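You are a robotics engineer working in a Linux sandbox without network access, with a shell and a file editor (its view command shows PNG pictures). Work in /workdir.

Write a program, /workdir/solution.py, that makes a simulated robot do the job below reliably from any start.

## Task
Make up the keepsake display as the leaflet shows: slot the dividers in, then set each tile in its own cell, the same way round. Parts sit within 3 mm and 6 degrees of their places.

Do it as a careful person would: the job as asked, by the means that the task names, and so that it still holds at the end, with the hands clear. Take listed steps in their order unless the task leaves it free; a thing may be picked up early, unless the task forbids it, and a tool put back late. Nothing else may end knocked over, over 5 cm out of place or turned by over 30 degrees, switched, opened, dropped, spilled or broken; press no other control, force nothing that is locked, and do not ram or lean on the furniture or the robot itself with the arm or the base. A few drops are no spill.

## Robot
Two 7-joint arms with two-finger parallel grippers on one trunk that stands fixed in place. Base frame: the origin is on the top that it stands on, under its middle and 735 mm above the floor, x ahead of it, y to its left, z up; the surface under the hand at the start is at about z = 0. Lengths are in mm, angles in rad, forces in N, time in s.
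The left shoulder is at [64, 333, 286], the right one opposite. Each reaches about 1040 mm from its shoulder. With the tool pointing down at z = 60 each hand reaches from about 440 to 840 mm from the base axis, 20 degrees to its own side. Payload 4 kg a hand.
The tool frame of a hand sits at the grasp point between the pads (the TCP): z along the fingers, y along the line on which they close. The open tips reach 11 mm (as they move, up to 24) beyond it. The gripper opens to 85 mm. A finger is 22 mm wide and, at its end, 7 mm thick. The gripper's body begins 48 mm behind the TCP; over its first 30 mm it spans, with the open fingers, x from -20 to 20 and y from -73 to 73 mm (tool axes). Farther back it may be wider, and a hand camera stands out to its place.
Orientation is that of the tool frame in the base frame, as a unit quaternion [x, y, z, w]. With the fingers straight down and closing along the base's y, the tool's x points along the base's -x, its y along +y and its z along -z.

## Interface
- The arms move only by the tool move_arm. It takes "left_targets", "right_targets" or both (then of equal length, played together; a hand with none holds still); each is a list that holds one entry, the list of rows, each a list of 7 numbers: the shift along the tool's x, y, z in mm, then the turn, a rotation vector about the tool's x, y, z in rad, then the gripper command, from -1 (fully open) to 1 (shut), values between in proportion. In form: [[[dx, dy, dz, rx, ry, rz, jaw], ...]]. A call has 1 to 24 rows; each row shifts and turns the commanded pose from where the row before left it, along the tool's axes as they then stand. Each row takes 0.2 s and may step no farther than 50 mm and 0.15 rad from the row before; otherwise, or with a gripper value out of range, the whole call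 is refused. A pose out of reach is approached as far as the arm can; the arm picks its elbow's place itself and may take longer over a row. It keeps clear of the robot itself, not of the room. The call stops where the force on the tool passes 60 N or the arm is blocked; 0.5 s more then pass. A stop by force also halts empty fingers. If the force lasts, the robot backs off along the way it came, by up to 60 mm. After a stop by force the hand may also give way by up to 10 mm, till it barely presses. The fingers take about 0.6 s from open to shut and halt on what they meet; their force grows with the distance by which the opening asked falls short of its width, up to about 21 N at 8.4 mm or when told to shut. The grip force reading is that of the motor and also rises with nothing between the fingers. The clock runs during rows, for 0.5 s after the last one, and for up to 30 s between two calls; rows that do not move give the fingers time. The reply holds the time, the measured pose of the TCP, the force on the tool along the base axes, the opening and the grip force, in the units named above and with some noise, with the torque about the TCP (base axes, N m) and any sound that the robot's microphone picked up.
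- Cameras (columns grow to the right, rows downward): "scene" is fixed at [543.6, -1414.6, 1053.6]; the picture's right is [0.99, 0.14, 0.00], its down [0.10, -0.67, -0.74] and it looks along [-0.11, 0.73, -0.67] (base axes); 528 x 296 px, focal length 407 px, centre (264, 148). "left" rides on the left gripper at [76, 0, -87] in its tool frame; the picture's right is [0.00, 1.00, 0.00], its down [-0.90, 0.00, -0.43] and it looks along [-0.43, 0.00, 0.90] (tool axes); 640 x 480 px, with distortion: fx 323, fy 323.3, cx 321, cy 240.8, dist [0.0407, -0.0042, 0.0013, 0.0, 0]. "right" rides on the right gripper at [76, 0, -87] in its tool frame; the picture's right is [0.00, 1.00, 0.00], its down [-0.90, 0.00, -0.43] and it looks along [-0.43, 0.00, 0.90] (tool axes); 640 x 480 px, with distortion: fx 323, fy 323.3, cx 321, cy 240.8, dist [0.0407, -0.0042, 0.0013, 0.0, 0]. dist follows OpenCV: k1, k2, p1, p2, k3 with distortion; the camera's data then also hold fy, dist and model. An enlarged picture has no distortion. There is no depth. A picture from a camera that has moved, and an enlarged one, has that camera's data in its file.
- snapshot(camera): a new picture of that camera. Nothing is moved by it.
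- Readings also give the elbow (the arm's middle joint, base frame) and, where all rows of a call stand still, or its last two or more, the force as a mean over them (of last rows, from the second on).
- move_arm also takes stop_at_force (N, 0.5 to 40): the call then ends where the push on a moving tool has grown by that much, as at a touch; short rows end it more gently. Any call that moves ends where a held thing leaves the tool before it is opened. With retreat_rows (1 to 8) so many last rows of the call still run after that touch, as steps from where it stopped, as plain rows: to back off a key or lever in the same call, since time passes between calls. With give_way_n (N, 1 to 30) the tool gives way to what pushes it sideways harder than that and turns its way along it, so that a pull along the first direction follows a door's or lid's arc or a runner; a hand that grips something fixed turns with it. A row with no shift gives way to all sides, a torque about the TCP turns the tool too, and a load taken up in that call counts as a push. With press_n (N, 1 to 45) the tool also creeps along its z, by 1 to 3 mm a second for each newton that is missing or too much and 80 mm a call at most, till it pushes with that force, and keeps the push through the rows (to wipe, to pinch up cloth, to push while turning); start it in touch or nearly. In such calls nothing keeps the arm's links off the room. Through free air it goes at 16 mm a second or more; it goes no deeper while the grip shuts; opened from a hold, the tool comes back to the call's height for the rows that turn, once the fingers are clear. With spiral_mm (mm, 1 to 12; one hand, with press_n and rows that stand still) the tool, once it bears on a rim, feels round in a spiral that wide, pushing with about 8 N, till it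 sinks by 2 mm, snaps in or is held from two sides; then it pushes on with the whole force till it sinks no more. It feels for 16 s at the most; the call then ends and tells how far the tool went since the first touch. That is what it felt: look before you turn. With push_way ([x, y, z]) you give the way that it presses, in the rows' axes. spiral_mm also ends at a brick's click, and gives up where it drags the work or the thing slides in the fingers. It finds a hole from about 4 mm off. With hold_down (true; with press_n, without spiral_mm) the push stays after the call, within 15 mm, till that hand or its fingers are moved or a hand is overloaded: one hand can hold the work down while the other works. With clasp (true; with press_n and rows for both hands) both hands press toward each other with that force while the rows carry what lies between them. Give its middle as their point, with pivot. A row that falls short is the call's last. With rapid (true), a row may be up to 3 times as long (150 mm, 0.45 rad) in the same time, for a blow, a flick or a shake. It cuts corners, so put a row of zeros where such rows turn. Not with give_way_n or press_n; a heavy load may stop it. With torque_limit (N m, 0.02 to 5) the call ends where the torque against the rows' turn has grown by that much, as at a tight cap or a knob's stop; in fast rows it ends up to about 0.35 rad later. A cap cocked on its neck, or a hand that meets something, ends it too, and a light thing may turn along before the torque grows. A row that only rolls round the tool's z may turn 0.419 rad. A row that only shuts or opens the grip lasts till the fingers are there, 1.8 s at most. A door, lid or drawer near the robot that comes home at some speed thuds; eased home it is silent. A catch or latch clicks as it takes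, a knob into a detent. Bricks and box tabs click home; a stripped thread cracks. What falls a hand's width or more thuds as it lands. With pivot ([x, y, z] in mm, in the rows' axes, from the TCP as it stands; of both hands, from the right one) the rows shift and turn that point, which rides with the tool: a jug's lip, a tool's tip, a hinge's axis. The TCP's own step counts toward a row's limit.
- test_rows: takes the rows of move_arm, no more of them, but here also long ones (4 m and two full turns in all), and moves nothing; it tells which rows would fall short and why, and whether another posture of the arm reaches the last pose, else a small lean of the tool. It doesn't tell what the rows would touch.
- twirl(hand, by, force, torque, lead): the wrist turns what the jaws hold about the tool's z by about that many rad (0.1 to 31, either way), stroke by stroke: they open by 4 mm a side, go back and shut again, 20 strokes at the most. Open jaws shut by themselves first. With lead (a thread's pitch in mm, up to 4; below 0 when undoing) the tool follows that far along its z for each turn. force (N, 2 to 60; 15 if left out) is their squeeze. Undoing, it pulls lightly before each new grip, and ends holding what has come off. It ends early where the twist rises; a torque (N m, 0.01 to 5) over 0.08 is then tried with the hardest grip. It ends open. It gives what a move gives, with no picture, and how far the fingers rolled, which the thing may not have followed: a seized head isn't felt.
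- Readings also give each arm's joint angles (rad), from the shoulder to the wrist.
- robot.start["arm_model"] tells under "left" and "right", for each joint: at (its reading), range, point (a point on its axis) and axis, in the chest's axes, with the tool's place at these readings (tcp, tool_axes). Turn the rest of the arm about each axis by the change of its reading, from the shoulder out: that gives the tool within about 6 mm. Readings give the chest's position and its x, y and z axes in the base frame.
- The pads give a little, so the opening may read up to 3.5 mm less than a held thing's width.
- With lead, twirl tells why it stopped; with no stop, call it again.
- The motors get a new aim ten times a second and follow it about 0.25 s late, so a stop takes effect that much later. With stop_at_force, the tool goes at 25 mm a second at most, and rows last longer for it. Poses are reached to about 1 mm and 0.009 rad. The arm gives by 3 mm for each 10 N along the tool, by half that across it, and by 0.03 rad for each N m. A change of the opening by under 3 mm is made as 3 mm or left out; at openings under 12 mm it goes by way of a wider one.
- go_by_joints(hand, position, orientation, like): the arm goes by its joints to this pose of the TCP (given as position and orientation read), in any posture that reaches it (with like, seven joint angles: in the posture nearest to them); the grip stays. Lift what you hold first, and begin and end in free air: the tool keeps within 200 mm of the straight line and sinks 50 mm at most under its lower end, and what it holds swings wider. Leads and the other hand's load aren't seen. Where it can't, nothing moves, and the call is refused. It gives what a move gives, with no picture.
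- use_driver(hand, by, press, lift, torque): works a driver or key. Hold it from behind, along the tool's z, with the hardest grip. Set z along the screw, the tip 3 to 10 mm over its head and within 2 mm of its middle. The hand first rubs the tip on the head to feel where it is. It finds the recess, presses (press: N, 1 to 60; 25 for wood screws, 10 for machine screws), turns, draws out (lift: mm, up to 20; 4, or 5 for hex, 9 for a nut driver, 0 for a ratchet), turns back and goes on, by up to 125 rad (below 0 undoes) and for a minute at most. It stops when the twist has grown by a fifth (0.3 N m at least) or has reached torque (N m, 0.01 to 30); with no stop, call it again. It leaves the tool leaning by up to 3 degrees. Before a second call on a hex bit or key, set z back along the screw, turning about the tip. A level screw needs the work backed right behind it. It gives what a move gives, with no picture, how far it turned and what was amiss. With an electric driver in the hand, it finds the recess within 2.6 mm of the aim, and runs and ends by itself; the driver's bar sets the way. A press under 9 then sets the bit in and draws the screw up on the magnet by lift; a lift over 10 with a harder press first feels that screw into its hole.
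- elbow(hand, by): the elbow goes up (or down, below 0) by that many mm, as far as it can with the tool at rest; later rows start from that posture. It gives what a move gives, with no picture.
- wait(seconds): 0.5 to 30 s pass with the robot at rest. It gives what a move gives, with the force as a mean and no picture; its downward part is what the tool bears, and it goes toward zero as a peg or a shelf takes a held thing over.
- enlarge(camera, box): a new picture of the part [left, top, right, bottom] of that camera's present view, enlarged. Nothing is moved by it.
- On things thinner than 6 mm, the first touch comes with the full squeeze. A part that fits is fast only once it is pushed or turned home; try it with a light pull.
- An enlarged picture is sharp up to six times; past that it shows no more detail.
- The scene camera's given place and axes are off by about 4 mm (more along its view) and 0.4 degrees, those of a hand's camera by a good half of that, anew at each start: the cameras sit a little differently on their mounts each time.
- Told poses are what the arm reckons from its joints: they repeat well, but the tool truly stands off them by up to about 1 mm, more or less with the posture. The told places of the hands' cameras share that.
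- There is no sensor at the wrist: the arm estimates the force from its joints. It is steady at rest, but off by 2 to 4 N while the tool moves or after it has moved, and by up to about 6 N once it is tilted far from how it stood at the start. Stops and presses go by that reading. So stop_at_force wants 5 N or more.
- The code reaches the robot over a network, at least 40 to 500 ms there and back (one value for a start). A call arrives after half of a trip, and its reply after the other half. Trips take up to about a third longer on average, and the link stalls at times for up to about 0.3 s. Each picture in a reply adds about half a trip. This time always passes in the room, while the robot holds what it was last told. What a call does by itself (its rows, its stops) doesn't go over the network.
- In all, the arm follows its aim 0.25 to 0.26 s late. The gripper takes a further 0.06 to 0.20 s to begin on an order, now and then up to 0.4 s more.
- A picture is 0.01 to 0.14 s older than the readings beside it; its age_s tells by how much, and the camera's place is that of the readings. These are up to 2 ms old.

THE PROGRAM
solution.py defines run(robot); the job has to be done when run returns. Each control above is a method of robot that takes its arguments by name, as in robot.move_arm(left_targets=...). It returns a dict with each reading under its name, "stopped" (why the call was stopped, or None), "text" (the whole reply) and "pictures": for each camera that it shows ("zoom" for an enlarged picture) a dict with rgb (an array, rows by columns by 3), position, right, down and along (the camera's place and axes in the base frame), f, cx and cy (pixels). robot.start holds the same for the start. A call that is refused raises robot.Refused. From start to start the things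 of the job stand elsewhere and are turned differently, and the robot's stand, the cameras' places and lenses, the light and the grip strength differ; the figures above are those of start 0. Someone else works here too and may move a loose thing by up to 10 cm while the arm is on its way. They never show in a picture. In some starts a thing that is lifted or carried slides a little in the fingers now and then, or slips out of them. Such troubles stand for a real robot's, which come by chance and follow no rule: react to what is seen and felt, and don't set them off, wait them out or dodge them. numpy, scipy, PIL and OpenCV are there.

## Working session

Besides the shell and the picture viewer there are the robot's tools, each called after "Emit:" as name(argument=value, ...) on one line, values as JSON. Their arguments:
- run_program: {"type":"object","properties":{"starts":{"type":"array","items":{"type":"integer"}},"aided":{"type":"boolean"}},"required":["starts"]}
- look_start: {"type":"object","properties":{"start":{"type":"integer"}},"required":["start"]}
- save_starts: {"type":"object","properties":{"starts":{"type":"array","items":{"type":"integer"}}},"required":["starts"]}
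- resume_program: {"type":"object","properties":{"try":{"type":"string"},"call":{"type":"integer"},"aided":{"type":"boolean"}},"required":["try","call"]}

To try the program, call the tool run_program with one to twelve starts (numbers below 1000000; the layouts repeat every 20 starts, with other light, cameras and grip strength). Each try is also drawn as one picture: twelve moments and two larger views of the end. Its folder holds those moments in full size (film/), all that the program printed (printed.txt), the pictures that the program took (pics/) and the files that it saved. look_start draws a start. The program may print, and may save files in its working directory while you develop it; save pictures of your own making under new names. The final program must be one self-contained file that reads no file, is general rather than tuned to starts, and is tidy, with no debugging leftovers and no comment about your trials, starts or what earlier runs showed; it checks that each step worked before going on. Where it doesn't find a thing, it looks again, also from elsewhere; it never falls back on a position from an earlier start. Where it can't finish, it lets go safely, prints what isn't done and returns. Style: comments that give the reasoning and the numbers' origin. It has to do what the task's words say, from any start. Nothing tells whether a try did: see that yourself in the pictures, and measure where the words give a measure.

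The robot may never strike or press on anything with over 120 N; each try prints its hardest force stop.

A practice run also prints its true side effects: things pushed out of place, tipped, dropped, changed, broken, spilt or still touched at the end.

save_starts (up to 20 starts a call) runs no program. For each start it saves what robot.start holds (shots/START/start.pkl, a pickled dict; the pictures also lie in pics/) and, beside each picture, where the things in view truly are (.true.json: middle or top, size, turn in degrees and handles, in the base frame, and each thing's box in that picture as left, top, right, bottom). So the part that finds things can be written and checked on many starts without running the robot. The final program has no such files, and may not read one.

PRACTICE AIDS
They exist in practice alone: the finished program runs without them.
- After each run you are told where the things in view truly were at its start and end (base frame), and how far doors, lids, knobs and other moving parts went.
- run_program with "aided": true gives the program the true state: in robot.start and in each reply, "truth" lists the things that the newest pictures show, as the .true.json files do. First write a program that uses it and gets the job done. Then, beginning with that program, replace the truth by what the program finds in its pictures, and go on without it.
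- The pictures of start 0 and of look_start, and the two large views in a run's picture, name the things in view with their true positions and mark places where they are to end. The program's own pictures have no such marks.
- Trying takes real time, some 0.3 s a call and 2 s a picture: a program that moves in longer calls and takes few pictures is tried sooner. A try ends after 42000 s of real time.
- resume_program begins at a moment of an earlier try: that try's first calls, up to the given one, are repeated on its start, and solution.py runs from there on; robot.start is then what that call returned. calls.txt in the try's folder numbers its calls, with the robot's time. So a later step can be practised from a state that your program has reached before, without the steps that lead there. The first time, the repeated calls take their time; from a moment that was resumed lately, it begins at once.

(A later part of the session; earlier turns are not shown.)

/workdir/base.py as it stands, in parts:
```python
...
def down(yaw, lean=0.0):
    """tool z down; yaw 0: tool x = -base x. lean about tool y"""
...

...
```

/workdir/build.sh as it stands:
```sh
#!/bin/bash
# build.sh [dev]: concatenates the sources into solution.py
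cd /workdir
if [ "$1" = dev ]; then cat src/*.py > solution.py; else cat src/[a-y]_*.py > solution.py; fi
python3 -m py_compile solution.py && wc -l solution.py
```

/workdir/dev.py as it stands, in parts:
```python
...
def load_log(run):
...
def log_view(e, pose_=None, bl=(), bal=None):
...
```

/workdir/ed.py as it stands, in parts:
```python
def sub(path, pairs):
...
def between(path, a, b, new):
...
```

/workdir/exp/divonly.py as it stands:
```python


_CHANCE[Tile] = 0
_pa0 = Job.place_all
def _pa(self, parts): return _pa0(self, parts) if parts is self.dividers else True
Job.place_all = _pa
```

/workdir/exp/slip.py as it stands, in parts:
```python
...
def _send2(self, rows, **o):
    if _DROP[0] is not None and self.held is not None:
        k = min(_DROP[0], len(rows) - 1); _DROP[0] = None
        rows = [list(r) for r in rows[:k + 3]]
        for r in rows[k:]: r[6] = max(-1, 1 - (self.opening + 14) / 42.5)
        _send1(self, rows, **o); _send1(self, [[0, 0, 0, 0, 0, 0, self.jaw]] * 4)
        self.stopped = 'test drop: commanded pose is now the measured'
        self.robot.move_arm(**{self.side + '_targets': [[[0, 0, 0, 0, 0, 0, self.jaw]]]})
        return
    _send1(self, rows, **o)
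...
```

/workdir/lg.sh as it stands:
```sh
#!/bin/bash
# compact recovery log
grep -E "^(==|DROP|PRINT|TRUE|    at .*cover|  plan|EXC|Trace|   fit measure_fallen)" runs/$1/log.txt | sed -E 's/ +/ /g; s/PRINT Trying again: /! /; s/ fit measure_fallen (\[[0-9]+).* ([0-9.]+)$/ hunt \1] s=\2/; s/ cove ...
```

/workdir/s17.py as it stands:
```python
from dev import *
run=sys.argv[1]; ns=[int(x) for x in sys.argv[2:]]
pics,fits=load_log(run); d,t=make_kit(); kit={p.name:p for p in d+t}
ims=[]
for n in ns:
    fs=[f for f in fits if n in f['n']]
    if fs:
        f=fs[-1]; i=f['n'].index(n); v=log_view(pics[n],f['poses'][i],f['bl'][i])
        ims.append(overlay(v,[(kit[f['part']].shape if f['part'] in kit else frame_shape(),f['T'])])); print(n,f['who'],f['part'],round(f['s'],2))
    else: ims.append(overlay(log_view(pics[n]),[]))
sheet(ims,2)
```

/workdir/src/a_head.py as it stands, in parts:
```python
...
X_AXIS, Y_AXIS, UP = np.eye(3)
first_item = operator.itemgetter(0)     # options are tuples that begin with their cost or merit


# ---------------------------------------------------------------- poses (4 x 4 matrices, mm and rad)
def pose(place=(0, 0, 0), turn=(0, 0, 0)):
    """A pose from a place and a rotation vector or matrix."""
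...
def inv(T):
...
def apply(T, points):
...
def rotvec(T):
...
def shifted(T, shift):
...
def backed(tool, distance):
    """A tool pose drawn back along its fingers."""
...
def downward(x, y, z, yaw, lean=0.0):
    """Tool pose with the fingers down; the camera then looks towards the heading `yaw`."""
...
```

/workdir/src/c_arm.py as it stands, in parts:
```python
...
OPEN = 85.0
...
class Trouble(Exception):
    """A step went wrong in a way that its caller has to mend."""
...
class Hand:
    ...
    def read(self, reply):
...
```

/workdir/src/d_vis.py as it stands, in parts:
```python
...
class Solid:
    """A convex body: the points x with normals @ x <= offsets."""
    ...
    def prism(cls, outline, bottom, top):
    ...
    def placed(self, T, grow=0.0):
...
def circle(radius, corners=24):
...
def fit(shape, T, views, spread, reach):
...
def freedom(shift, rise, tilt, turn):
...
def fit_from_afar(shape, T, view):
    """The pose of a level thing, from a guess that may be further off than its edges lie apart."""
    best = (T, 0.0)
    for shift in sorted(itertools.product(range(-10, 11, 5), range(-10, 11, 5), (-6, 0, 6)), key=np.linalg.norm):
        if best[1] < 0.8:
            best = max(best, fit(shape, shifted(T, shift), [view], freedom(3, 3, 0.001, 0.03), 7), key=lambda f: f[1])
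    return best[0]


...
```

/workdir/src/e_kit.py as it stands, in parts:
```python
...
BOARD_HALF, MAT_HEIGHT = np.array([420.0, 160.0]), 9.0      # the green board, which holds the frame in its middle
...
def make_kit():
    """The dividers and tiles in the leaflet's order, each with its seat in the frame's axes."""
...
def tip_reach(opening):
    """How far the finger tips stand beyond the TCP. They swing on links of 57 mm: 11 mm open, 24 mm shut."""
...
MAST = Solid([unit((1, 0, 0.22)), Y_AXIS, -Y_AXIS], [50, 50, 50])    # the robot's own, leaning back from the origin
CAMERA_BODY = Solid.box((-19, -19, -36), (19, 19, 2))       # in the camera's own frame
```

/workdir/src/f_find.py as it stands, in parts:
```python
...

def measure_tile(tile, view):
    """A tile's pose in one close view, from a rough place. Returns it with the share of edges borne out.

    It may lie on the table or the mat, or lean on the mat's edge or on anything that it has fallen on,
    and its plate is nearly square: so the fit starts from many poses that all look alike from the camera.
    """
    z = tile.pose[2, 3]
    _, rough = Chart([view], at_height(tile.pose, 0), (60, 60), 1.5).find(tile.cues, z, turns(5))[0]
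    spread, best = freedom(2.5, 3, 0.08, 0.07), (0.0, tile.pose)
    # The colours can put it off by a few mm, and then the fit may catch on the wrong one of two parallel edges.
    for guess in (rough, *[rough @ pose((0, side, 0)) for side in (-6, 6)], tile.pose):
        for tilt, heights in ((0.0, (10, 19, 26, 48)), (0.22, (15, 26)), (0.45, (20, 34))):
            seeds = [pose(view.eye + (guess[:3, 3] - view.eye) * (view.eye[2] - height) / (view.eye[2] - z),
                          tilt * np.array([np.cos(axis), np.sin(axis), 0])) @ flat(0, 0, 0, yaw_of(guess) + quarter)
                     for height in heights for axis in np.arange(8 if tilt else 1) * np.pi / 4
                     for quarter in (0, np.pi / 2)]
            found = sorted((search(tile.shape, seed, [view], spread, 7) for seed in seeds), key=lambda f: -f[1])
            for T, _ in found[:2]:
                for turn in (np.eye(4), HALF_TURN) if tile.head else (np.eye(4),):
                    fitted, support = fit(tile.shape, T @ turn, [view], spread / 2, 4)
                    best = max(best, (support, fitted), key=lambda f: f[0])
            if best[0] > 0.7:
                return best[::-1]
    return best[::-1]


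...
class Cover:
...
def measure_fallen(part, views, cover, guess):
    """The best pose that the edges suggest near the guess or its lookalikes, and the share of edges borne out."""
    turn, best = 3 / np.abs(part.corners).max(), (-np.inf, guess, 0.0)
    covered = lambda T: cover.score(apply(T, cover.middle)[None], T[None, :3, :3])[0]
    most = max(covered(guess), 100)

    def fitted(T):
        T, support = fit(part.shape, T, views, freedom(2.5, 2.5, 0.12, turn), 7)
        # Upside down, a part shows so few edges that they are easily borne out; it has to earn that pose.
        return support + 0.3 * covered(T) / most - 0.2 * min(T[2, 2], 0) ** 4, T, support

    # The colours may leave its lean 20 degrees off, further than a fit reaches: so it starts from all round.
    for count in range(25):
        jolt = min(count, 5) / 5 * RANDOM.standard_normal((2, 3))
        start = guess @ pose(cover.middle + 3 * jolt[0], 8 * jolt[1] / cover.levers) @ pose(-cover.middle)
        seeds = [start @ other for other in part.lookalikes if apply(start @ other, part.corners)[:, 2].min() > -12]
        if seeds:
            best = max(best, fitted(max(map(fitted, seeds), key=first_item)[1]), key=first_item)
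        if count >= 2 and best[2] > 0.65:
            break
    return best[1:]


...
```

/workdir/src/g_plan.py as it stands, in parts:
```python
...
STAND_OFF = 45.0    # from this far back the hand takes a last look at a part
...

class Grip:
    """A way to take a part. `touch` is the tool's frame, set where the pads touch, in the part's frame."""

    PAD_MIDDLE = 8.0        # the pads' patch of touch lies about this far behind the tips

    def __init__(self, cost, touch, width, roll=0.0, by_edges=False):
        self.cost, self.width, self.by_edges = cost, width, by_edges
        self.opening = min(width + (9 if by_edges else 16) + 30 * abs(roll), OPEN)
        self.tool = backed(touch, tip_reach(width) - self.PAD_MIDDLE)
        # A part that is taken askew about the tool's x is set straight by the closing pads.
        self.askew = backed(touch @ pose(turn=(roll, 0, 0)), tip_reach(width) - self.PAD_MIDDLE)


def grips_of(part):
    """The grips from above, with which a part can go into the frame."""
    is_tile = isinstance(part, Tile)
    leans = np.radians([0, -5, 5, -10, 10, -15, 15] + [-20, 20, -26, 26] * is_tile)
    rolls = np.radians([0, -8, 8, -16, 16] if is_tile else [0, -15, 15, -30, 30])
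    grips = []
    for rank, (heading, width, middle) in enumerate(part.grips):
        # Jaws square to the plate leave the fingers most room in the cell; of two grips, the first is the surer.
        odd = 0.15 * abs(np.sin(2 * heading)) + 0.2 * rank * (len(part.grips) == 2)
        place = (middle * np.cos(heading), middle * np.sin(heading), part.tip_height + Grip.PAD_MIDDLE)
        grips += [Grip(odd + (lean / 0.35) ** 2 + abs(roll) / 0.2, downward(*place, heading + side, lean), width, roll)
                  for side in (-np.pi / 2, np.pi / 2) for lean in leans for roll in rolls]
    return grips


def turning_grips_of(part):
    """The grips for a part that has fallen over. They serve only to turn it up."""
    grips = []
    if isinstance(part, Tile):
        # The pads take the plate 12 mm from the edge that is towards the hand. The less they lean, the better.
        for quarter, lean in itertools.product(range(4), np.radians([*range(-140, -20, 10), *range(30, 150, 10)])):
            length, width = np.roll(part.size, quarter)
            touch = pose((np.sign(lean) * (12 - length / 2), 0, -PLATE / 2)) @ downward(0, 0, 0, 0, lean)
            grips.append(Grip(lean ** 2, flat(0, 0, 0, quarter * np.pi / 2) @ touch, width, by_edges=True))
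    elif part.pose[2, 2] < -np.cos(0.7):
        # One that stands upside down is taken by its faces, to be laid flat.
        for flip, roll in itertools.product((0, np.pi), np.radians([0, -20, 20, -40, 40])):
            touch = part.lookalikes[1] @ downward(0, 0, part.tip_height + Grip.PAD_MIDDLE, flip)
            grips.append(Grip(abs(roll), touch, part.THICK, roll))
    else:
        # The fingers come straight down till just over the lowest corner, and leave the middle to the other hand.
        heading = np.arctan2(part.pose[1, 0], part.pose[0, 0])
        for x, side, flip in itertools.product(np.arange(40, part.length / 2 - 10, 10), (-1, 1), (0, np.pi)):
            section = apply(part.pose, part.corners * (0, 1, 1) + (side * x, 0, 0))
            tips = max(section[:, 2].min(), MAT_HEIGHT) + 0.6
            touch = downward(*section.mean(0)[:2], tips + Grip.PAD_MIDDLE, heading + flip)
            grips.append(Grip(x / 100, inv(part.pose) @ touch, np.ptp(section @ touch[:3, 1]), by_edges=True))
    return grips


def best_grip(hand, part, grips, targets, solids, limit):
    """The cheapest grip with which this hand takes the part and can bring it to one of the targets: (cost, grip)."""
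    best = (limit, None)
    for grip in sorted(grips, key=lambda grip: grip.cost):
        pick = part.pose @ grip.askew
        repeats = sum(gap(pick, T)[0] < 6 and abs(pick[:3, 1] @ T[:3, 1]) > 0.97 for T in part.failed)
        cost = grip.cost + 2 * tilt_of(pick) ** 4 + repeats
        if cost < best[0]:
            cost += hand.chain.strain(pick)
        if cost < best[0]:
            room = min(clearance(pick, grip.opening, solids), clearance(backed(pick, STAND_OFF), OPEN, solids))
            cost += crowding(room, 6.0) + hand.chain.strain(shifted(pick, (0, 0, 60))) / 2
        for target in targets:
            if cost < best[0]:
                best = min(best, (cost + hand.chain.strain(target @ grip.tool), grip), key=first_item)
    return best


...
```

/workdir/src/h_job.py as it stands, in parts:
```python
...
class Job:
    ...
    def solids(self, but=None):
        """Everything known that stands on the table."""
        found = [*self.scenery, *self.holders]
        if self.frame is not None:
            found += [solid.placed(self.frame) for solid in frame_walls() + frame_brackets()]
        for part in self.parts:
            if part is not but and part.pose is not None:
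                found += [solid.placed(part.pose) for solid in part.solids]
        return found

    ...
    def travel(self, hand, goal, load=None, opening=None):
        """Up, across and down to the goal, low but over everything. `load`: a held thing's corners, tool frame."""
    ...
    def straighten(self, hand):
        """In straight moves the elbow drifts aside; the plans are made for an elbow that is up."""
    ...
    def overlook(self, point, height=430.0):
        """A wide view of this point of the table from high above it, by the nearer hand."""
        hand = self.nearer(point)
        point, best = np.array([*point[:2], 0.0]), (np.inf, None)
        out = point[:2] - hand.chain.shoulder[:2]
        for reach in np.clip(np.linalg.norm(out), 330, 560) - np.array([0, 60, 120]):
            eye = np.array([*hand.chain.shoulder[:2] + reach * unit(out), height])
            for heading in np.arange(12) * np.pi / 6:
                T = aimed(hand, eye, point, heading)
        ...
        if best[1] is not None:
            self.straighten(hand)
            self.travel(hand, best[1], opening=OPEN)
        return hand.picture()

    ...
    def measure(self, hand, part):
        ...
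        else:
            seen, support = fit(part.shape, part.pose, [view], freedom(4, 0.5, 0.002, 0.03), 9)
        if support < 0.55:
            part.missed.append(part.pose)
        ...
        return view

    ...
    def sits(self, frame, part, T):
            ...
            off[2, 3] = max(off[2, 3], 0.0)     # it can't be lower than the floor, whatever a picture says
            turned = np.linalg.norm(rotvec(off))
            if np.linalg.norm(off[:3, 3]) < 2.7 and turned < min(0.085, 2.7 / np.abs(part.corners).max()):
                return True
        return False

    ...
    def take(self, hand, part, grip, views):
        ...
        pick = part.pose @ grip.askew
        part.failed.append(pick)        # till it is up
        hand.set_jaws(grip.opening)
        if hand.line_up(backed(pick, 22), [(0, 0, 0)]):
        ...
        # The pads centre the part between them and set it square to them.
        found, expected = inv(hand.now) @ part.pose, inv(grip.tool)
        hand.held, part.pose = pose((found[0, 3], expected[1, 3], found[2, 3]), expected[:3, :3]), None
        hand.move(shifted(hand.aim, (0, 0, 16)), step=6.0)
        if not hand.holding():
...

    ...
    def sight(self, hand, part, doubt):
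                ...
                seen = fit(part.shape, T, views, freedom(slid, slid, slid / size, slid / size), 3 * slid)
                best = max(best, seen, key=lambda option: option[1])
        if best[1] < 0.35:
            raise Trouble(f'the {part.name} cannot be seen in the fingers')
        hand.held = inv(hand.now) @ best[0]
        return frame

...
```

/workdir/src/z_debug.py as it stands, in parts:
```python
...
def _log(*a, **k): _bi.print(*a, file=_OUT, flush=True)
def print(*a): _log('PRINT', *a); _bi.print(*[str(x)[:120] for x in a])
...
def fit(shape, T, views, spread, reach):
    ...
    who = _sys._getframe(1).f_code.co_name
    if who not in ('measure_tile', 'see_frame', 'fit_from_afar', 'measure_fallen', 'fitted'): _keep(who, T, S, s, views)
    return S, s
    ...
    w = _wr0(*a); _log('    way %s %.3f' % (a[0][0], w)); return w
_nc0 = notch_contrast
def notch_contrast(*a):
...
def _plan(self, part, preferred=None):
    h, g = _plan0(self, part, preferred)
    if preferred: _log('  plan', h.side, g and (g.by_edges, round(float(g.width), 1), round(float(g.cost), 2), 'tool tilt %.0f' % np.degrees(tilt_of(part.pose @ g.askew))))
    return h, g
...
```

Emit:
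run_program(starts=[0,4,8,11], aided=true)

```text
start 0: the program ran to its end; ended at 1008 s after 625 calls; force stops 0; side effects: none; picture: runs/020_start0/film.png
truly, at the start (base frame, mm): long divider middle [110.0, -187.0, 21.0], turned -45.0 degrees; long divider middle [159.0, -138.0, 21.0], turned -45.0 degrees; short divider middle [209.0, -88.0, 21.0], turned -45.0 degrees; short divider middle [258.0, -39.0, 21.0], turned -45.0 degrees; cotton reel tile middle [361.0, -486.0, 28.0], turned 106.0 degrees; wooden house tile middle [663.0, -426.0, 26.0], turned 29.0 degrees; thimble tile middle [694.0, -494.0, 27.0], turned -40.0 degrees; wooden star tile middle [573.0, -361.0, 26.0], turned -45.0 degrees; holiday photo tile middle [436.0, -597.0, 24.0], turned -16.0 degrees; wooden heart tile middle [563.0, -700.0, 26.0], turned -135.0 degrees; paper rose tile middle [694.0, -616.0, 21.0], turned 55.0 degrees; toy block tile middle [802.0, -493.0, 24.0], turned -48.0 degrees; party cork tile middle [513.0, -488.0, 29.0], turned -6.0 degrees; keepsake display leaflet middle [575.0, -111.0, 133.0], turned -45.0 degrees; keepsake frame middle [385.0, -301.0, 24.0], turned -45.0 degrees; project board middle [385.0, -301.0, 10.0], turned -45.0 degrees
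truly, at the end (base frame, mm): long divider middle [365.0, -322.0, 26.0], turned -45.0 degrees; long divider middle [407.0, -280.0, 26.0], turned -45.0 degrees; short divider middle [414.0, -328.0, 26.0], turned -135.0 degrees; short divider middle [358.0, -273.0, 26.0], turned -135.0 degrees; cotton reel tile middle [361.0, -486.0, 28.0], turned 106.0 degrees; wooden house tile middle [663.0, -426.0, 26.0], turned 29.0 degrees; thimble tile middle [694.0, -494.0, 27.0], turned -40.0 degrees; wooden star tile middle [573.0, -361.0, 26.0], turned -45.0 degrees; holiday photo tile middle [435.0, -597.0, 24.0], turned -16.0 degrees; wooden heart tile middle [563.0, -700.0, 26.0], turned -135.0 degrees; paper rose tile middle [695.0, -616.0, 21.0], turned 54.0 degrees; toy block tile middle [803.0, -493.0, 24.0], turned -48.0 degrees; party cork tile middle [513.0, -488.0, 29.0], turned -6.0 degrees
Not done: cotton reel, house, thimble, star, photo, heart, rose, toy block, cork.

start 4: the program ran to its end; ended at 789 s after 420 calls; force stops 0; side effects: none; picture: runs/020_start4/film.png
truly, at the start (base frame, mm): long divider middle [110.0, -187.0, 21.0], turned -45.0 degrees; long divider middle [159.0, -138.0, 21.0], turned -45.0 degrees; short divider middle [209.0, -88.0, 21.0], turned -45.0 degrees; short divider middle [258.0, -39.0, 21.0], turned -45.0 degrees; cotton reel tile middle [425.0, -593.0, 25.0], turned 165.0 degrees; wooden house tile middle [657.0, -443.0, 26.0], turned -150.0 degrees; thimble tile middle [648.0, -564.0, 27.0], turned -45.0 degrees; wooden star tile middle [489.0, -405.0, 26.0], turned 43.0 degrees; holiday photo tile middle [434.0, -482.0, 26.0], turned -60.0 degrees; wooden heart tile middle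 [550.0, -720.0, 23.0], turned -7.0 degrees; paper rose tile middle [754.0, -501.0, 26.0], turned -167.0 degrees; toy block tile middle [566.0, -485.0, 26.0], turned -74.0 degrees; party cork tile middle [547.0, -275.0, 29.0], turned 148.0 degrees; keepsake display leaflet middle [572.0, -95.0, 133.0], turned -45.0 degrees; keepsake frame middle [385.0, -301.0, 24.0], turned -45.0 degrees; project board middle [385.0, -301.0, 10.0], turned -45.0 degrees
truly, at the end (base frame, mm): long divider middle [407.0, -279.0, 26.0], turned -45.0 degrees; long divider middle [365.0, -322.0, 26.0], turned -45.0 degrees; short divider middle [413.0, -328.0, 26.0], turned -135.0 degrees; short divider middle [358.0, -273.0, 26.0], turned -135.0 degrees; cotton reel tile middle [425.0, -593.0, 25.0], turned 164.0 degrees; wooden house tile middle [657.0, -443.0, 26.0], turned -150.0 degrees; thimble tile middle [648.0, -564.0, 27.0], turned -45.0 degrees; wooden star tile middle [489.0, -405.0, 26.0], turned 43.0 degrees; holiday photo tile middle [434.0, -482.0, 26.0], turned -60.0 degrees; wooden heart tile middle [550.0, -720.0, 23.0], turned -7.0 degrees; paper rose tile middle [754.0, -501.0, 26.0], turned -167.0 degrees; toy block tile middle [566.0, -485.0, 26.0], turned -74.0 degrees; party cork tile middle [547.0, -275.0, 29.0], turned 148.0 degrees
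Not done: cotton reel, house, thimble, star, photo, heart, rose, toy block, cork.

start 8: the program ran to its end; ended at 825 s after 335 calls; force stops 0; side effects: none; picture: runs/020_start8/film.png
truly, at the start (base frame, mm): long divider middle [110.0, -187.0, 21.0], turned -45.0 degrees; long divider middle [159.0, -138.0, 21.0], turned -45.0 degrees; short divider middle [209.0, -88.0, 21.0], turned -45.0 degrees; short divider middle [258.0, -39.0, 21.0], turned -45.0 degrees; cotton reel tile middle [491.0, -522.0, 28.0], turned 70.0 degrees; wooden house tile middle [747.0, -542.0, 25.0], turned -25.0 degrees; thimble tile middle [706.0, -418.0, 27.0], turned -40.0 degrees; wooden star tile middle [573.0, -361.0, 26.0], turned -45.0 degrees; holiday photo tile middle [494.0, -646.0, 25.0], turned 161.0 degrees; wooden heart tile middle [596.0, -702.0, 24.0], turned -166.0 degrees; paper rose tile middle [785.0, -458.0, 23.0], turned -103.0 degrees; toy block tile middle [610.0, -472.0, 26.0], turned -144.0 degrees; party cork tile middle [509.0, -424.0, 29.0], turned -45.0 degrees; keepsake display leaflet middle [575.0, -111.0, 133.0], turned -45.0 degrees; keepsake frame middle [385.0, -301.0, 24.0], turned -45.0 degrees; project board middle [385.0, -301.0, 10.0], turned -45.0 degrees
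truly, at the end (base frame, mm): long divider middle [119.0, -182.0, 20.0], turned -45.0 degrees; long divider middle [406.0, -279.0, 26.0], turned -45.0 degrees; short divider middle [209.0, -88.0, 21.0], turned -45.0 degrees; short divider middle [258.0, -39.0, 21.0], turned -45.0 degrees; cotton reel tile middle [491.0, -522.0, 28.0], turned 70.0 degrees; wooden house tile middle [747.0, -542.0, 25.0], turned -25.0 degrees; thimble tile middle [706.0, -418.0, 27.0], turned -40.0 degrees; wooden star tile middle [573.0, -361.0, 26.0], turned -45.0 degrees; holiday photo tile middle [494.0, -646.0, 25.0], turned 161.0 degrees; wooden heart tile middle [596.0, -702.0, 24.0], turned -166.0 degrees; paper rose tile middle [785.0, -458.0, 23.0], turned -103.0 degrees; toy block tile middle [610.0, -472.0, 26.0], turned -144.0 degrees; party cork tile middle [509.0, -424.0, 29.0], turned -45.0 degrees
Giving up: without all dividers the tiles have no cells.
Not done: long divider, short divider, short divider, cotton reel, house, thimble, star, photo, heart, rose, toy block,

start 11: the program ran to its end; ended at 659 s after 338 calls; force stops 0; side effects: none; picture: runs/020_start11/film.png
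truly, at the start (base frame, mm): long divider middle [110.0, -187.0, 21.0], turned -45.0 degrees; long divider middle [159.0, -138.0, 21.0], turned -45.0 degrees; short divider middle [209.0, -88.0, 21.0], turned -45.0 degrees; short divider middle [258.0, -39.0, 21.0], turned -45.0 degrees; cotton reel tile middle [468.0, -648.0, 24.0], turned -66.0 degrees; wooden house tile middle [686.0, -416.0, 26.0], turned -50.0 degrees; thimble tile middle [760.0, -458.0, 27.0], turned 126.0 degrees; wooden star tile middle [573.0, -361.0, 26.0], turned -45.0 degrees; holiday photo tile middle [451.0, -475.0, 26.0], turned 29.0 degrees; wooden heart tile middle [231.0, -504.0, 17.0], turned -93.0 degrees; paper rose tile middle [733.0, -535.0, 26.0], turned 130.0 degrees; toy block tile middle [689.0, -612.0, 23.0], turned -109.0 degrees; party cork tile middle [509.0, -424.0, 29.0], turned -45.0 degrees; keepsake display leaflet middle [575.0, -111.0, 133.0], turned -45.0 degrees; keepsake frame middle [385.0, -301.0, 24.0], turned -45.0 degrees; project board middle [385.0, -301.0, 10.0], turned -45.0 degrees
truly, at the end (base frame, mm): long divider middle [364.0, -322.0, 26.0], turned -45.0 degrees; long divider middle [407.0, -279.0, 26.0], turned -45.0 degrees; short divider middle [413.0, -328.0, 26.0], turned 45.0 degrees; short divider middle [358.0, -273.0, 26.0], turned 45.0 degrees; cotton reel tile middle [468.0, -648.0, 24.0], turned -66.0 degrees; wooden house tile middle [686.0, -416.0, 26.0], turned -50.0 degrees; thimble tile middle [760.0, -458.0, 27.0], turned 126.0 degrees; wooden star tile middle [573.0, -361.0, 26.0], turned -45.0 degrees; holiday photo tile middle [451.0, -475.0, 26.0], turned 29.0 degrees; wooden heart tile middle [231.0, -504.0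, 17.0], turned -93.0 degrees; paper rose tile middle [733.0, -535.0, 26.0], turned 130.0 degrees; toy block tile middle [690.0, -612.0, 23.0], turned -109.0 degrees; party cork tile middle [509.0, -424.0, 29.0], turned -45.0 degrees
Not done: cotton reel, house, thimble, star, photo, heart, rose, toy block, cork.
```

```bash
cd /workdir && for s in 0 4 8 11; do echo "### $s"; ./lg.sh 020_start$s | sed -E 's/(the )?(long|short) divider/D/g; s/ \|TRUE D \[[^]]*\] [-0-9.]+/ T/g; s/tool tilt //g' | cut -c1-1500; done
```

```text
### 0

== D real 89 | plan left (False, 4.0, 0.06, '5') |! dropped | hunt [18] s=0.66 | at [ 319.05 -262.57 36.09] tilt 90 c0.95 T 89 | plan right (True, 24.0, 0.4, '0')
== D real 209 | plan left (False, 4.0, 0.06, '5') |! dropped | hunt [34] s=0.77 | at [ 203.71 -270.77 14.74] tilt 89 c0.92 T 90 | plan left (True, 24.1, 0.4, '0')
== D real 331 | plan left (False, 4.0, 0.0, '0') |! dropped | hunt [50] s=0.54 | at [279.88 -63.23 37.1 ] tilt 4 c0.53 T 4 | plan right (False, 4.0, 0.06, '9') |! D does not go in. | plan left (False, 4.0, 0.0, '0') |! D does not go in. | plan left (False, 4.0, 0.0, '0') |! D does not go in. |! D is not where it was seen. | hunt [152] s=0.64 | at [ 453.99 -198.68 33.27] tilt 0 c0.59 T 0 | plan right (False, 4.0, 0.06, '5')
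== D real 831 | plan right (False, 4.0, 0.06, '5') |! dropped | hunt [174] s=0.85 | at [ 290.37 -161.36 29.47] tilt 97 c0.90 T 98 | plan right (True, 24.3, 0.4, '0') |! there is no place to hand D over. | hunt [180] s=0.75 | at [ 272.04 -186.83 10.71] tilt 91 c0.89 T 90 | plan right (True, 24.1, 0.7, '0') |! D has to be taken another way. | plan right (False, 4.0, 0.06, '5') |PRINT NOT SEATED D 3 |PRINT Not done: cotton reel, house, thimble, star, photo, heart, rose, toy block, cork.
### 4

== D real 95 | plan left (False, 4.0, 0.06, '5') |! dropped | hunt [19] s=0.71 | at [ 352.08 -269.49 32.12] tilt 87 c0.94 T 88 | plan right (True, 24.2, 0.4, '0')
== D real 219 | plan left (False, 4.0, 0.06, '5') |! dropped | hunt [35] s=0.74 | at [ 217.42 -242.95 30.67] tilt 90 c0.93 T 91 | plan left (True, 24.0, 0.4, '0')
== D real 348 | plan left (False, 4.0, 0.0, '0') |! dropped | hunt [51] s=0.12 | at [ 351.39 -325.97 6.1 ] tilt 108 c0.09 T 6 |! D does not show round there. | hunt [57] s=0.21 | at [ 346.77 -324.24 8.53] tilt 106 c0.16 T 6 |! D does not show round there. | hunt [62] s=0.60 | at [287.31 -79.97 41.68] tilt 6 c0.50 T 6 | plan right (False, 4.0, 0.06, '11')
== D real 601 | plan right (False, 4.0, 0.06, '5') |! dropped | hunt [102] s=0.80 | at [ 402.61 -319.69 40.38] tilt 88 c0.88 T 90 | plan right (True, 24.1, 0.5, '0') |! D has to be taken another way. | plan right (False, 4.0, 0.0, '0') |PRINT Not done: cotton reel, house, thimble, star, photo, heart, rose, toy block, cork.
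### 8

== D real 97 | plan left (False, 4.0, 0.06, '5') |! dropped | hunt [18] s=0.70 | at [ 391.74 -283.32 28.64] tilt 93 c0.94 T 92 | plan right (True, 24.2, 0.4, '0')
== D real 256 | plan left (False, 4.0, 0.06, '5') |! dropped | hunt [40] s=0.64 | at [ 127.36 -173.84 11.28] tilt 119 c0.90 T 131 | plan left (True, 23.0, 0.4, '0') |! D is not between the fingers. | hunt [47] s=0.63 | at [ 126.81 -174.34 11.07] tilt 122 c0.87 T 134 | plan left (True, 22.5, 0.4, '0') |! D is not between the fingers. | hunt [53] s=0.63 | at [ 126.22 -175.1 10.81] tilt 124 c0.87 T 136 | plan left (True, 22.1, 0.8, '0') |! D is not between the fingers. | hunt [61] s=0.66 | at [ 126.32 -174.9 10.84] tilt 125 c0.89 T 135 | plan left (True, 21.9, 0.4, '0') |! D is not between the fingers. | hunt [67] s=0.66 | at [ 125.98 -175.23 11.12] tilt 125 c0.86 T 137 | plan left (True, 21.9, 0.4, '0') |! D is not between the fingers. | hunt [75] s=0.72 | at [ 124.29 -176.81 9.81] tilt 143 c0.89 T 144 | plan left (False, 4.0, 0.35, '17') |! the left hand did not arrive (None). | plan left (False, 4.0, 0.35, '17') |! the left hand did not arrive (None). |! the left hand did not arrive (None). | plan left (False, 4.0, 0.35, '17') |! the left hand did not arrive (None). | plan left (False, 4.0, 0.35, '17') |! the left hand did not arrive (None). |! the left hand did not arrive (None). |PRINT Giving up: without all dividers the tiles have no cells. |PRINT Not done: D, D, D, cotton reel, house, thimble, star, photo, heart, rose, toy block, cork.
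### 11

== D real 92 | plan left (False, 4.0, 0.06, '5') |! dropped | hunt [18] s=0.70 | at [ 337.94 -279.14 32.54] tilt 92 c0.96 T 91 | plan right (True, 24.1, 0.4, '0')
== D real 215 | plan left (False, 4.0, 0.06, '5') |! the left hand did not arrive (None). | plan left (False, 4.0, 0.06, '5') |! dropped | hunt [35] s=0.54 | at [ 239.62 -303.2 11.08] tilt 91 c0.93 T 90 | plan left (True, 24.1, 0.4, '0')
== D real 354 | plan left (False, 4.0, 0.0, '0') |! dropped | hunt [51] s=0.70 | at [ 312.71 -151.08 11.99] tilt 90 c0.89 T 90 | plan left (True, 24.0, 0.6, '0')
== D real 493 | plan right (False, 4.0, 0.06, '5') |! dropped | hunt [67] s=0.79 | at [ 381.52 -239.82 62.15] tilt 0 c0.54 T 0 | plan right (False, 4.0, 0.0, '0') |PRINT NOT SEATED D 3 |PRINT Not done: cotton reel, house, thimble, star, photo, heart, rose, toy block, cork.
```

```bash
cd /workdir && grep -n -B4 -m2 "did not arrive (None" runs/020_start8/log.txt | cut -c1-330; echo; grep -n -B4 -m1 "did not arrive (None" runs/020_start11/log.txt | cut -c1-330; echo; grep -h "fit shows_seated \[[0-9]*, [0-9]*, " runs/020_start*/log.txt | cut -c1-120; echo; grep -n -B26 -m1 "does not go in" runs/020_start0/log.txt | grep -v "  frame" | cut -c1-170
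```

```text
388-  plan left (False, 4.0, 0.35, 'tool tilt 17')
389-    mv r 2 [ 167.5 -182.6  200.3] e [-0.15 -0.42  0.3 ] 8.4 F [0.2 1.6 0.3] op 85.2 0.0   
390-    swing r True [ 317.12 -636.42  320.  ] [-0.12  0.02  0.1 ] tilt 0 
391-    mv l 14 [ 120.8 -184.3   95.4] e [16.54 12.63 13.38] 14.0 F [ 0.2 -0.6  0.4] op 84.9 0.1   
392:PRINT Trying again: the left hand did not arrive (None).
--
396-    mv l 3 [ 109.  -164.2   97. ] e [0.07 0.33 0.19] 10.3 F [-0.6 -0.5  0.9] op 84.9 0.0   
397-   fit measure [78] [ 0.02 -0.25 -0.34] [ 0.16 -0.15  0.27] 0.88
398-  plan left (False, 4.0, 0.35, 'tool tilt 17')
399-    mv l 4 [ 106.5 -183.1   89.2] e [ 2.47 13.89  6.99] 168.5 F [0.8 0.5 0.4] op 84.9 0.0   
400:PRINT Trying again: the left hand did not arrive (None).

130-    mv l 8 [ 128.2 -198.   120.5] e [-0.03  0.26  0.3 ] 6.2 F [ 1.7  0.1 -0.6] op 85.1 0.1   
131-   fit measure [30] [-1.42 -0.65 -0.01] [ 0.01  0.08 -0.79] 0.86
132-  plan left (False, 4.0, 0.06, 'tool tilt 5')
133-    mv l 21 [ 116.1 -190.6  102.6] e [10.5  -6.64 15.41] 1358.8 F [ 0.9 -1.1 -0.7] op 85.1 0.0   
134:PRINT Trying again: the left hand did not arrive (None).

   fit shows_seated [194, 195, 196] [-0.06 -0.07 -0.12] [ 4.88 -0.04  0.07] 0.77
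   fit shows_seated [194, 195, 196] [-0.01 -0.06 -0.09] [-1.02 -0.05  0.05] 0.71
   fit shows_seated [194, 195, 196] [-0.39 -0.   -0.03] [ 0.13 -0.08 -0.04] 0.73
   fit shows_seated [194, 195, 196] [-0.04 -0.07 -0.06] [-0.78 -0.09 -0.02] 0.76
   fit shows_seated [197, 198, 199] [ 0.02 -0.08 -0.07] [-0.51  0.01  0.08] 0.76
   fit shows_seated [79, 80, 81] [-0.1   0.01 -0.05] [ 0.57 -0.09  0.06] 0.77
   fit shows_seated [79, 80, 81] [-0.14  0.05 -0.08] [-1.86 -0.06  0.05] 0.68
   fit shows_seated [79, 80, 81] [-0.3  -0.09 -0.01] [ 0.22  0.   -0.07] 0.71
   fit shows_seated [79, 80, 81] [-0.17 -0.08 -0.05] [-0.36 -0.07 -0.05] 0.83
   fit shows_seated [82, 83, 84] [-0.1   0.08 -0.12] [-0.56 -0.    0.07] 0.76
   fit shows_seated [116, 117, 118] [-0.   -0.1  -0.02] [0.25 0.   0.06] 0.85
   fit shows_seated [116, 117, 118] [-0.03  0.03 -0.08] [-0.42 -0.01 -0.01] 0.74
   fit shows_seated [116, 117, 118] [-0.2  -0.22 -0.01] [ 0.23 -0.08 -0.09] 0.71
   fit shows_seated [116, 117, 118] [ 0.01  0.18 -0.08] [-0.23 -0.07  0.08] 0.89

298-   fit sight [72, 73] [ 3.42 -0.14 -0.01] [ 0.04 -0.1  -0.04] 0.61
299-    mv r 2 [ 357.  -273.6   74.8] e [ 0.05  0.09 -0.05] 5.1 F [-1.1 -0.8  2.1] op 4.0 18.2 {'stop_at_force': 8}  
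302-   fit sight [74, 75] [ 0.3  -0.06  0.89] [-0.02 -0.06 -0.05] 0.58
303-    mv r 1 [ 357.  -273.7   72.3] e [0.38 0.31 0.39] 2.8 F [-0.6  0.4  1.5] op 4.0 17.7   
304-    mv r 7 [ 356.6 -274.    63.3] e [-0.02  0.01  0.39] 1.2 F [-0.3  0.5  2.8] op 4.0 17.0 {'stop_at_force': 6}  
307-   fit sight [76, 77] [1.95 0.24 0.11] [ 0.25  4.81 -0.03] 0.60
308-    mv r 4 [ 356.6 -274.    81.3] e [-0.02  0.01  0.39] 2.8 F [-0.3  0.7  0.1] op 4.0 17.3   
311-   fit sight [78, 79] [-1.   -0.06 -0.43] [ 0.11 -0.11 -0.08] 0.60
312-    mv r 2 [ 355.4 -275.6   73.9] e [-0.25 -0.46  0.06] 1.9 F [-0.6 -0.3  2.3] op 4.0 17.5 {'stop_at_force': 8}  
315-   fit sight [80, 81] [-1.    0.05  0.38] [ 0.23 -0.06  0.09] 0.59
316-    mv r 1 [ 356.5 -274.4   71.8] e [0.12 0.09 0.32] 2.4 F [-1.5 -1.4  2.3] op 4.0 17.7   
317-    mv r 7 [ 356.  -274.7   62.9] e [-0.38 -0.21  0.42] 8.0 F [ 0.  -0.7  3.5] op 4.0 17.4 {'stop_at_force': 6}  
320-   fit sight [82, 83] [2.46 0.13 0.94] [ 0.04  4.08 -0.06] 0.59
321-    mv r 4 [ 356.8 -274.8   80.8] e [ 0.42 -0.31  0.32] 2.4 F [1.2 1.2 0.7] op 4.0 17.2   
322:PRINT Trying again: the short divider does not go in.
```

```bash
cd /workdir && python3 s17.py 020_start0 74 75 50 51
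```

```text
74 sight short divider 0.58
75 sight short divider 0.58
50 measure_fallen short divider 0.54
51 measure_fallen short divider 0.54
```

View /workdir/v/a.png

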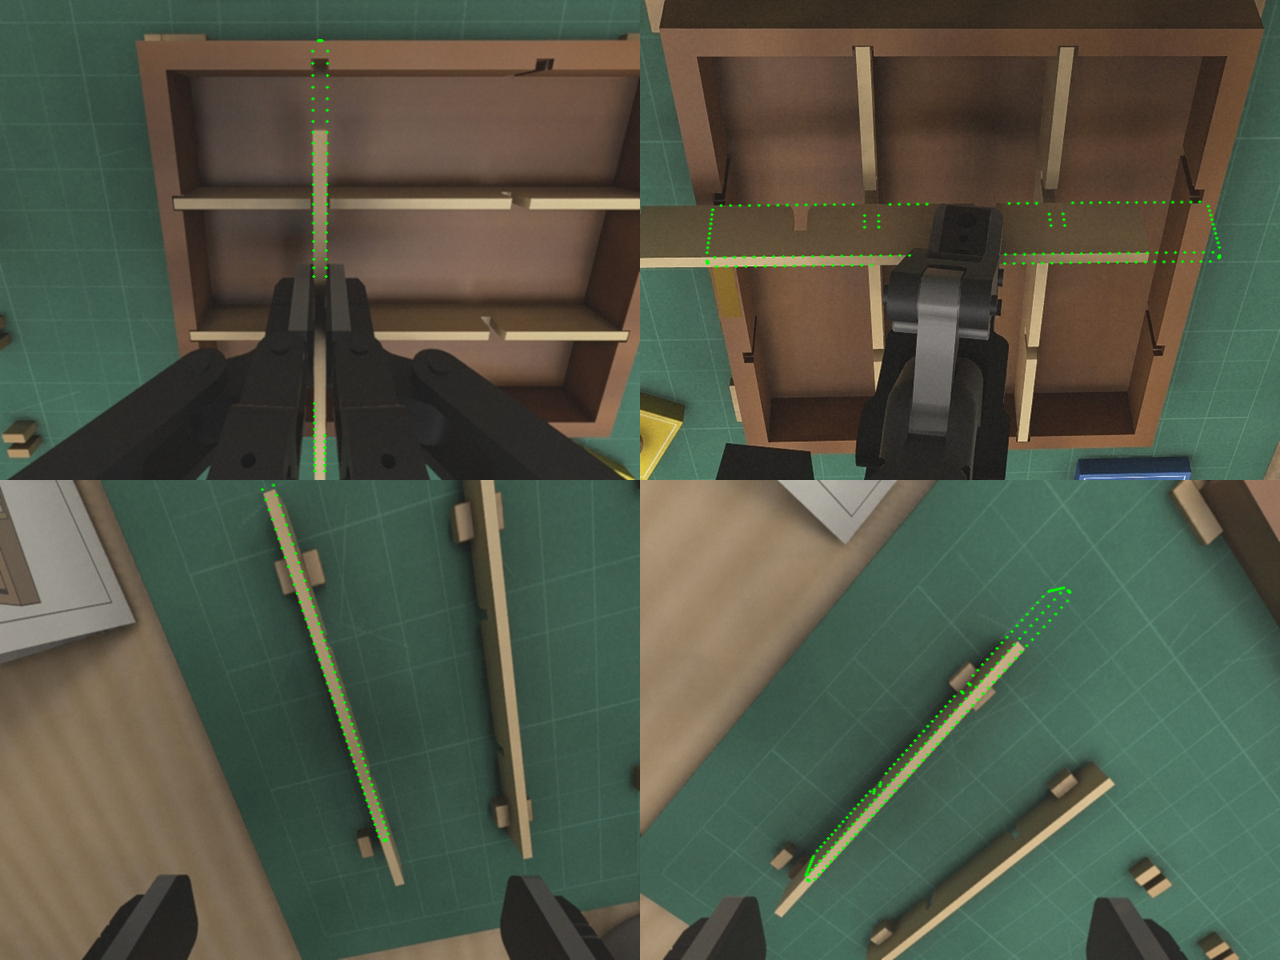

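View /workdir/start0/pics/000_scene.png

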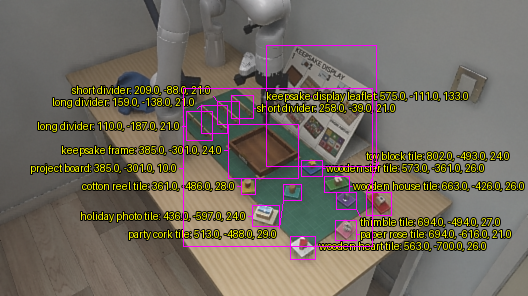

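```bash
cd /workdir && cat > /tmp/ed4.py <<'E'
exec(open('ed.py').read())
J='src/h_job.py'
sub('src/a_head.py',[("first_item = operator.itemgetter(0)     # options are tuples that begin with their cost or merit\n",
"first_item = operator.itemgetter(0)     # options are tuples that begin with their cost or merit\nsupport_of = operator.itemgetter(1)     # a fit is a pose and the share of its edges that the pictures bear out\n")])
sub('src/d_vis.py',[("key=lambda f: f[1])","key=support_of)")])
sub('src/f_find.py',[
('''def measure_tile(tile, view):''','''def slid_along(part, fitted, views):
    """A fit, or a better one further along a divider: its long edges match wherever its ends are taken to be."""
    if isinstance(part, Tile):
        return fitted
    best = max((fit(part.shape, fitted[0] @ pose((x, 0, 0)), views, freedom(3, 0.5, 0.002, 0.005), 7)
                for x in range(-40, 41, 8)), key=support_of)
    return best if best[1] > fitted[1] + 0.04 else fitted


def measure_tile(tile, view):'''),
('''        if count >= 2 and best[2] > 0.65:
            break
    return best[1:]''','''        if count >= 2 and best[2] > 0.75:
            break
    return slid_along(part, best[1:], views)'''),
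])
between('src/g_plan.py','class Grip:','def grips_of(','''class Grip:
    """A way to take a part. `touch` is the tool's frame, set where the pads touch, in the part's frame."""

    PAD_MIDDLE = 8.0        # the pads' patch of touch lies about this far behind the tips

    def __init__(self, cost, touch, width, roll=0.0, pivot=0.0, by_edges=False):
        self.cost, self.width, self.by_edges = cost, width, by_edges
        self.opening = min(width + (9 if by_edges else 16) + 30 * abs(roll), OPEN)
        self.tool = backed(touch, tip_reach(width) - self.PAD_MIDDLE)
        # The closing pads set a part straight that is taken askew; it turns about a line `pivot` beyond their patch.
        hinge = backed(touch, -pivot)
        self.askew = hinge @ pose(turn=(roll, 0, 0)) @ inv(hinge) @ self.tool


''')
between('src/g_plan.py','    elif part.pose[2, 2] < -np.cos(0.7):','def best_grip(','''        return grips
    steep = abs(part.pose[2, 2])
    if steep > 0.3:
        # A divider that leans is raised about its lower edge and held by its faces, be it upside down.
        for flip, roll in itertools.product((0, np.pi), np.radians(range(-60, 61, 15))):
            touch = part.lookalikes[int(part.pose[2, 2] < 0)] @ downward(0, 0, -part.HEIGHT / 2, flip)
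            grips.append(Grip(0.5 + abs(roll) / 10, touch, part.THICK, roll, part.HEIGHT / 2))
    if steep < 0.5:
        # The fingers come straight down till just over the lowest corner, and leave the middle to the other hand.
        heading = np.arctan2(part.pose[1, 0], part.pose[0, 0])
        for x, side, flip in itertools.product(np.arange(40, part.length / 2 - 10, 10), (-1, 1), (0, np.pi)):
            section = apply(part.pose, part.corners * (0, 1, 1) + (side * x, 0, 0))
            tips = max(section[:, 2].min(), MAT_HEIGHT) + 0.6
            touch = downward(*section.mean(0)[:2], tips + Grip.PAD_MIDDLE, heading + flip)
            width = np.ptp(section @ touch[:3, 1])
            grips.append(Grip(x / 100 + 2 * steep ** 2, inv(part.pose) @ touch, width, by_edges=True))
    return grips


''')
sub('src/g_plan.py',[('''    grips = []
    if isinstance(part, Tile):
        # The pads take''','''    grips = []
    if isinstance(part, Tile):
        # The pads take''')])
sub('src/e_kit.py',[("CAMERA_BODY = ","COLUMN = Solid.prism(circle(60), -300, 160)                 # the foot and upper part of an arm, round its shoulder\nCAMERA_BODY = ")])
sub(J,[
("        found = [*self.scenery, *self.holders]\n","        found = [*self.scenery, *self.holders, *[COLUMN.placed(pose(hand.chain.shoulder)) for hand in self.hands]]\n"),
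("            seen, support = fit(part.shape, part.pose, [view], freedom(4, 0.5, 0.002, 0.03), 9)\n","            seen, support = slid_along(part, fit(part.shape, part.pose, [view], freedom(4, 0.5, 0.002, 0.03), 9), [view])\n"),
('''            turned = np.linalg.norm(rotvec(off))
            if np.linalg.norm(off[:3, 3]) < 2.7 and turned < min(0.085, 2.7 / np.abs(part.corners).max()):
''','''            furthest = np.linalg.norm(apply(off, part.corners) - part.corners, axis=1).max()
            if np.linalg.norm(off[:3, 3]) < 2.7 and furthest < 3.5 and np.linalg.norm(rotvec(off)) < 0.09:
'''),
('''        self.straighten(hand)
        self.travel(hand, backed(part.pose @ grip.askew, STAND_OFF), opening=OPEN)
''','''        part.failed.append(part.pose @ grip.askew)      # till it is up
        self.straighten(hand)
        self.travel(hand, backed(part.pose @ grip.askew, STAND_OFF), opening=OPEN)
'''),
("        part.failed.append(pick)        # till it is up\n",""),
('''        found, expected = inv(hand.now) @ part.pose, inv(grip.tool)
        hand.held, part.pose = pose((found[0, 3], expected[1, 3], found[2, 3]), expected[:3, :3]), None
''','''        hand.held, part.pose = shifted(inv(grip.tool), (inv(hand.now) @ pick)[:3, 3] * (1, 0, 1)), None
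'''),
('''        if best[1] < 0.35:
            raise Trouble(f'the {part.name} cannot be seen in the fingers')
        hand.held = inv(hand.now) @ best[0]
''','''        if best[1] < 0.35:
            raise Trouble(f'the {part.name} cannot be seen in the fingers')
        hand.held = inv(hand.now) @ slid_along(part, best, views)[0]
'''),
("best = max(best, seen, key=lambda option: option[1])","best = max(best, seen, key=support_of)"),
])
sub('src/z_debug.py',[("'measure_fallen', 'fitted')","'measure_fallen', 'fitted', '<genexpr>')"),
("_nc0 = notch_contrast","""_sa0 = slid_along
def slid_along(part, f, views):
    r = _sa0(part, f, views)
    if r is not f: _log('PRINT slid along', (inv(f[0]) @ r[0])[:3, 3], '%.2f -> %.2f' % (f[1], r[1]))
    return r
_nc0 = notch_contrast""")])
E
python3 /tmp/ed4.py; ./build.sh dev
cat > s38.py <<'E'
from dev import *
from multiprocessing import Pool
d,t=make_kit(); kit={p.name:p for p in d+t}
def do(r):
    pics,fits=load_log(r.split('/')[1]); out=[]
    for f in fits:
        if 'divider' in f['part'] and f['who'] in ('measure','sight','measure_fallen') and f['s']>.4:
            vs=[log_view(pics[k],P,b) for k,P,b in zip(f['n'],f['poses'],f['bl'])]; p=kit[f['part']]
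            t0=time.time(); T,s=slid_along(p,(f['T'],f['s']),vs)
            out.append((s>f['s'],r.split('/')[1],f['who'],f['n'][0],round(f['s'],2),round(s,2),(inv(f['T'])@T)[:3,3].round(1),round(time.time()-t0,1)))
    return out
if __name__=='__main__':
    R=sum(Pool(2).map(do,sorted(glob.glob('runs/01[39]_*/log.pkl')+glob.glob('runs/020_*/log.pkl'))),[])
    ch=[r for r in R if r[0]]; print(len(R),len(ch))
    for r in [c for c in ch if c[1]!='020_start0']+[c for c in ch if c[1]=='020_start0'][:6]: print(*r[1:])
E
OMP_NUM_THREADS=1 python3 s38.py
```

```text
2079 solution.py
390 129
020_start4 measure_fallen 62 0.6 0.76 [17.9 -0.   0.1] 1.1
020_start4 sight 66 0.6 0.77 [15.2 -0.  -0. ] 0.7
020_start4 sight 68 0.58 0.78 [15.4 -0.  -0. ] 0.7
020_start4 sight 70 0.6 0.81 [18.2 -0.  -0. ] 0.6
020_start4 sight 72 0.57 0.78 [16.7 -0.  -0. ] 0.7
020_start4 sight 74 0.57 0.77 [16.1 -0.1 -0.1] 0.7
020_start4 sight 76 0.6 0.81 [12.1 -0.  -0. ] 0.7
020_start4 sight 78 0.62 0.81 [ 7.  -0.1 -0.1] 0.7
020_start4 sight 80 0.62 0.81 [ 7.1 -0.  -0. ] 0.7
020_start4 sight 82 0.6 0.77 [ 5.8 -0.  -0. ] 0.6
020_start0 measure_fallen 50 0.54 0.7 [-24.8  -0.   -0.1] 1.1
020_start0 sight 54 0.53 0.78 [-25.1  -0.   -0. ] 0.7
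020_start0 sight 54 0.54 0.78 [-23.8  -0.   -0. ] 0.7
020_start0 sight 54 0.55 0.78 [-20.8  -0.   -0. ] 0.7
020_start0 sight 56 0.55 0.78 [-23.2  -0.   -0. ] 0.7
020_start0 sight 56 0.55 0.78 [-23.2  -0.   -0. ] 0.7
```

```bash
cd /workdir && sed -i 's/rows = \[list(r) for r in rows\[:k + 3\]\]/rows = [list(r) for r in rows[:k + 2]]/' exp/slip.py && ./build.sh dev && cat exp/slip.py exp/divonly.py >> solution.py; cat > ld.sh <<'E'
#!/bin/bash
for r in runs/$1_start*; do echo "### $r"; ./lg.sh ${r#runs/} | sed -E 's/(the )?(long|short) divider/D/g; s/ \|TRUE [a-zD ]* \[[^]]*\] [-0-9.]+/ T/g; s/tool tilt //g; s/ real [0-9]+//; s/\|PRINT Not done.*//; s/False/F/g; s/True/E/g; s/plan //g; s/\.[0-9]+ ([-0-9]+)\.[0-9]* +([-0-9]+)\.[0-9]* *\]/ \1 \2]/g' | grep "${2:-.}" | cut -c1-1400; done
E
chmod +x ld.sh
```

```text
2079 solution.py
```

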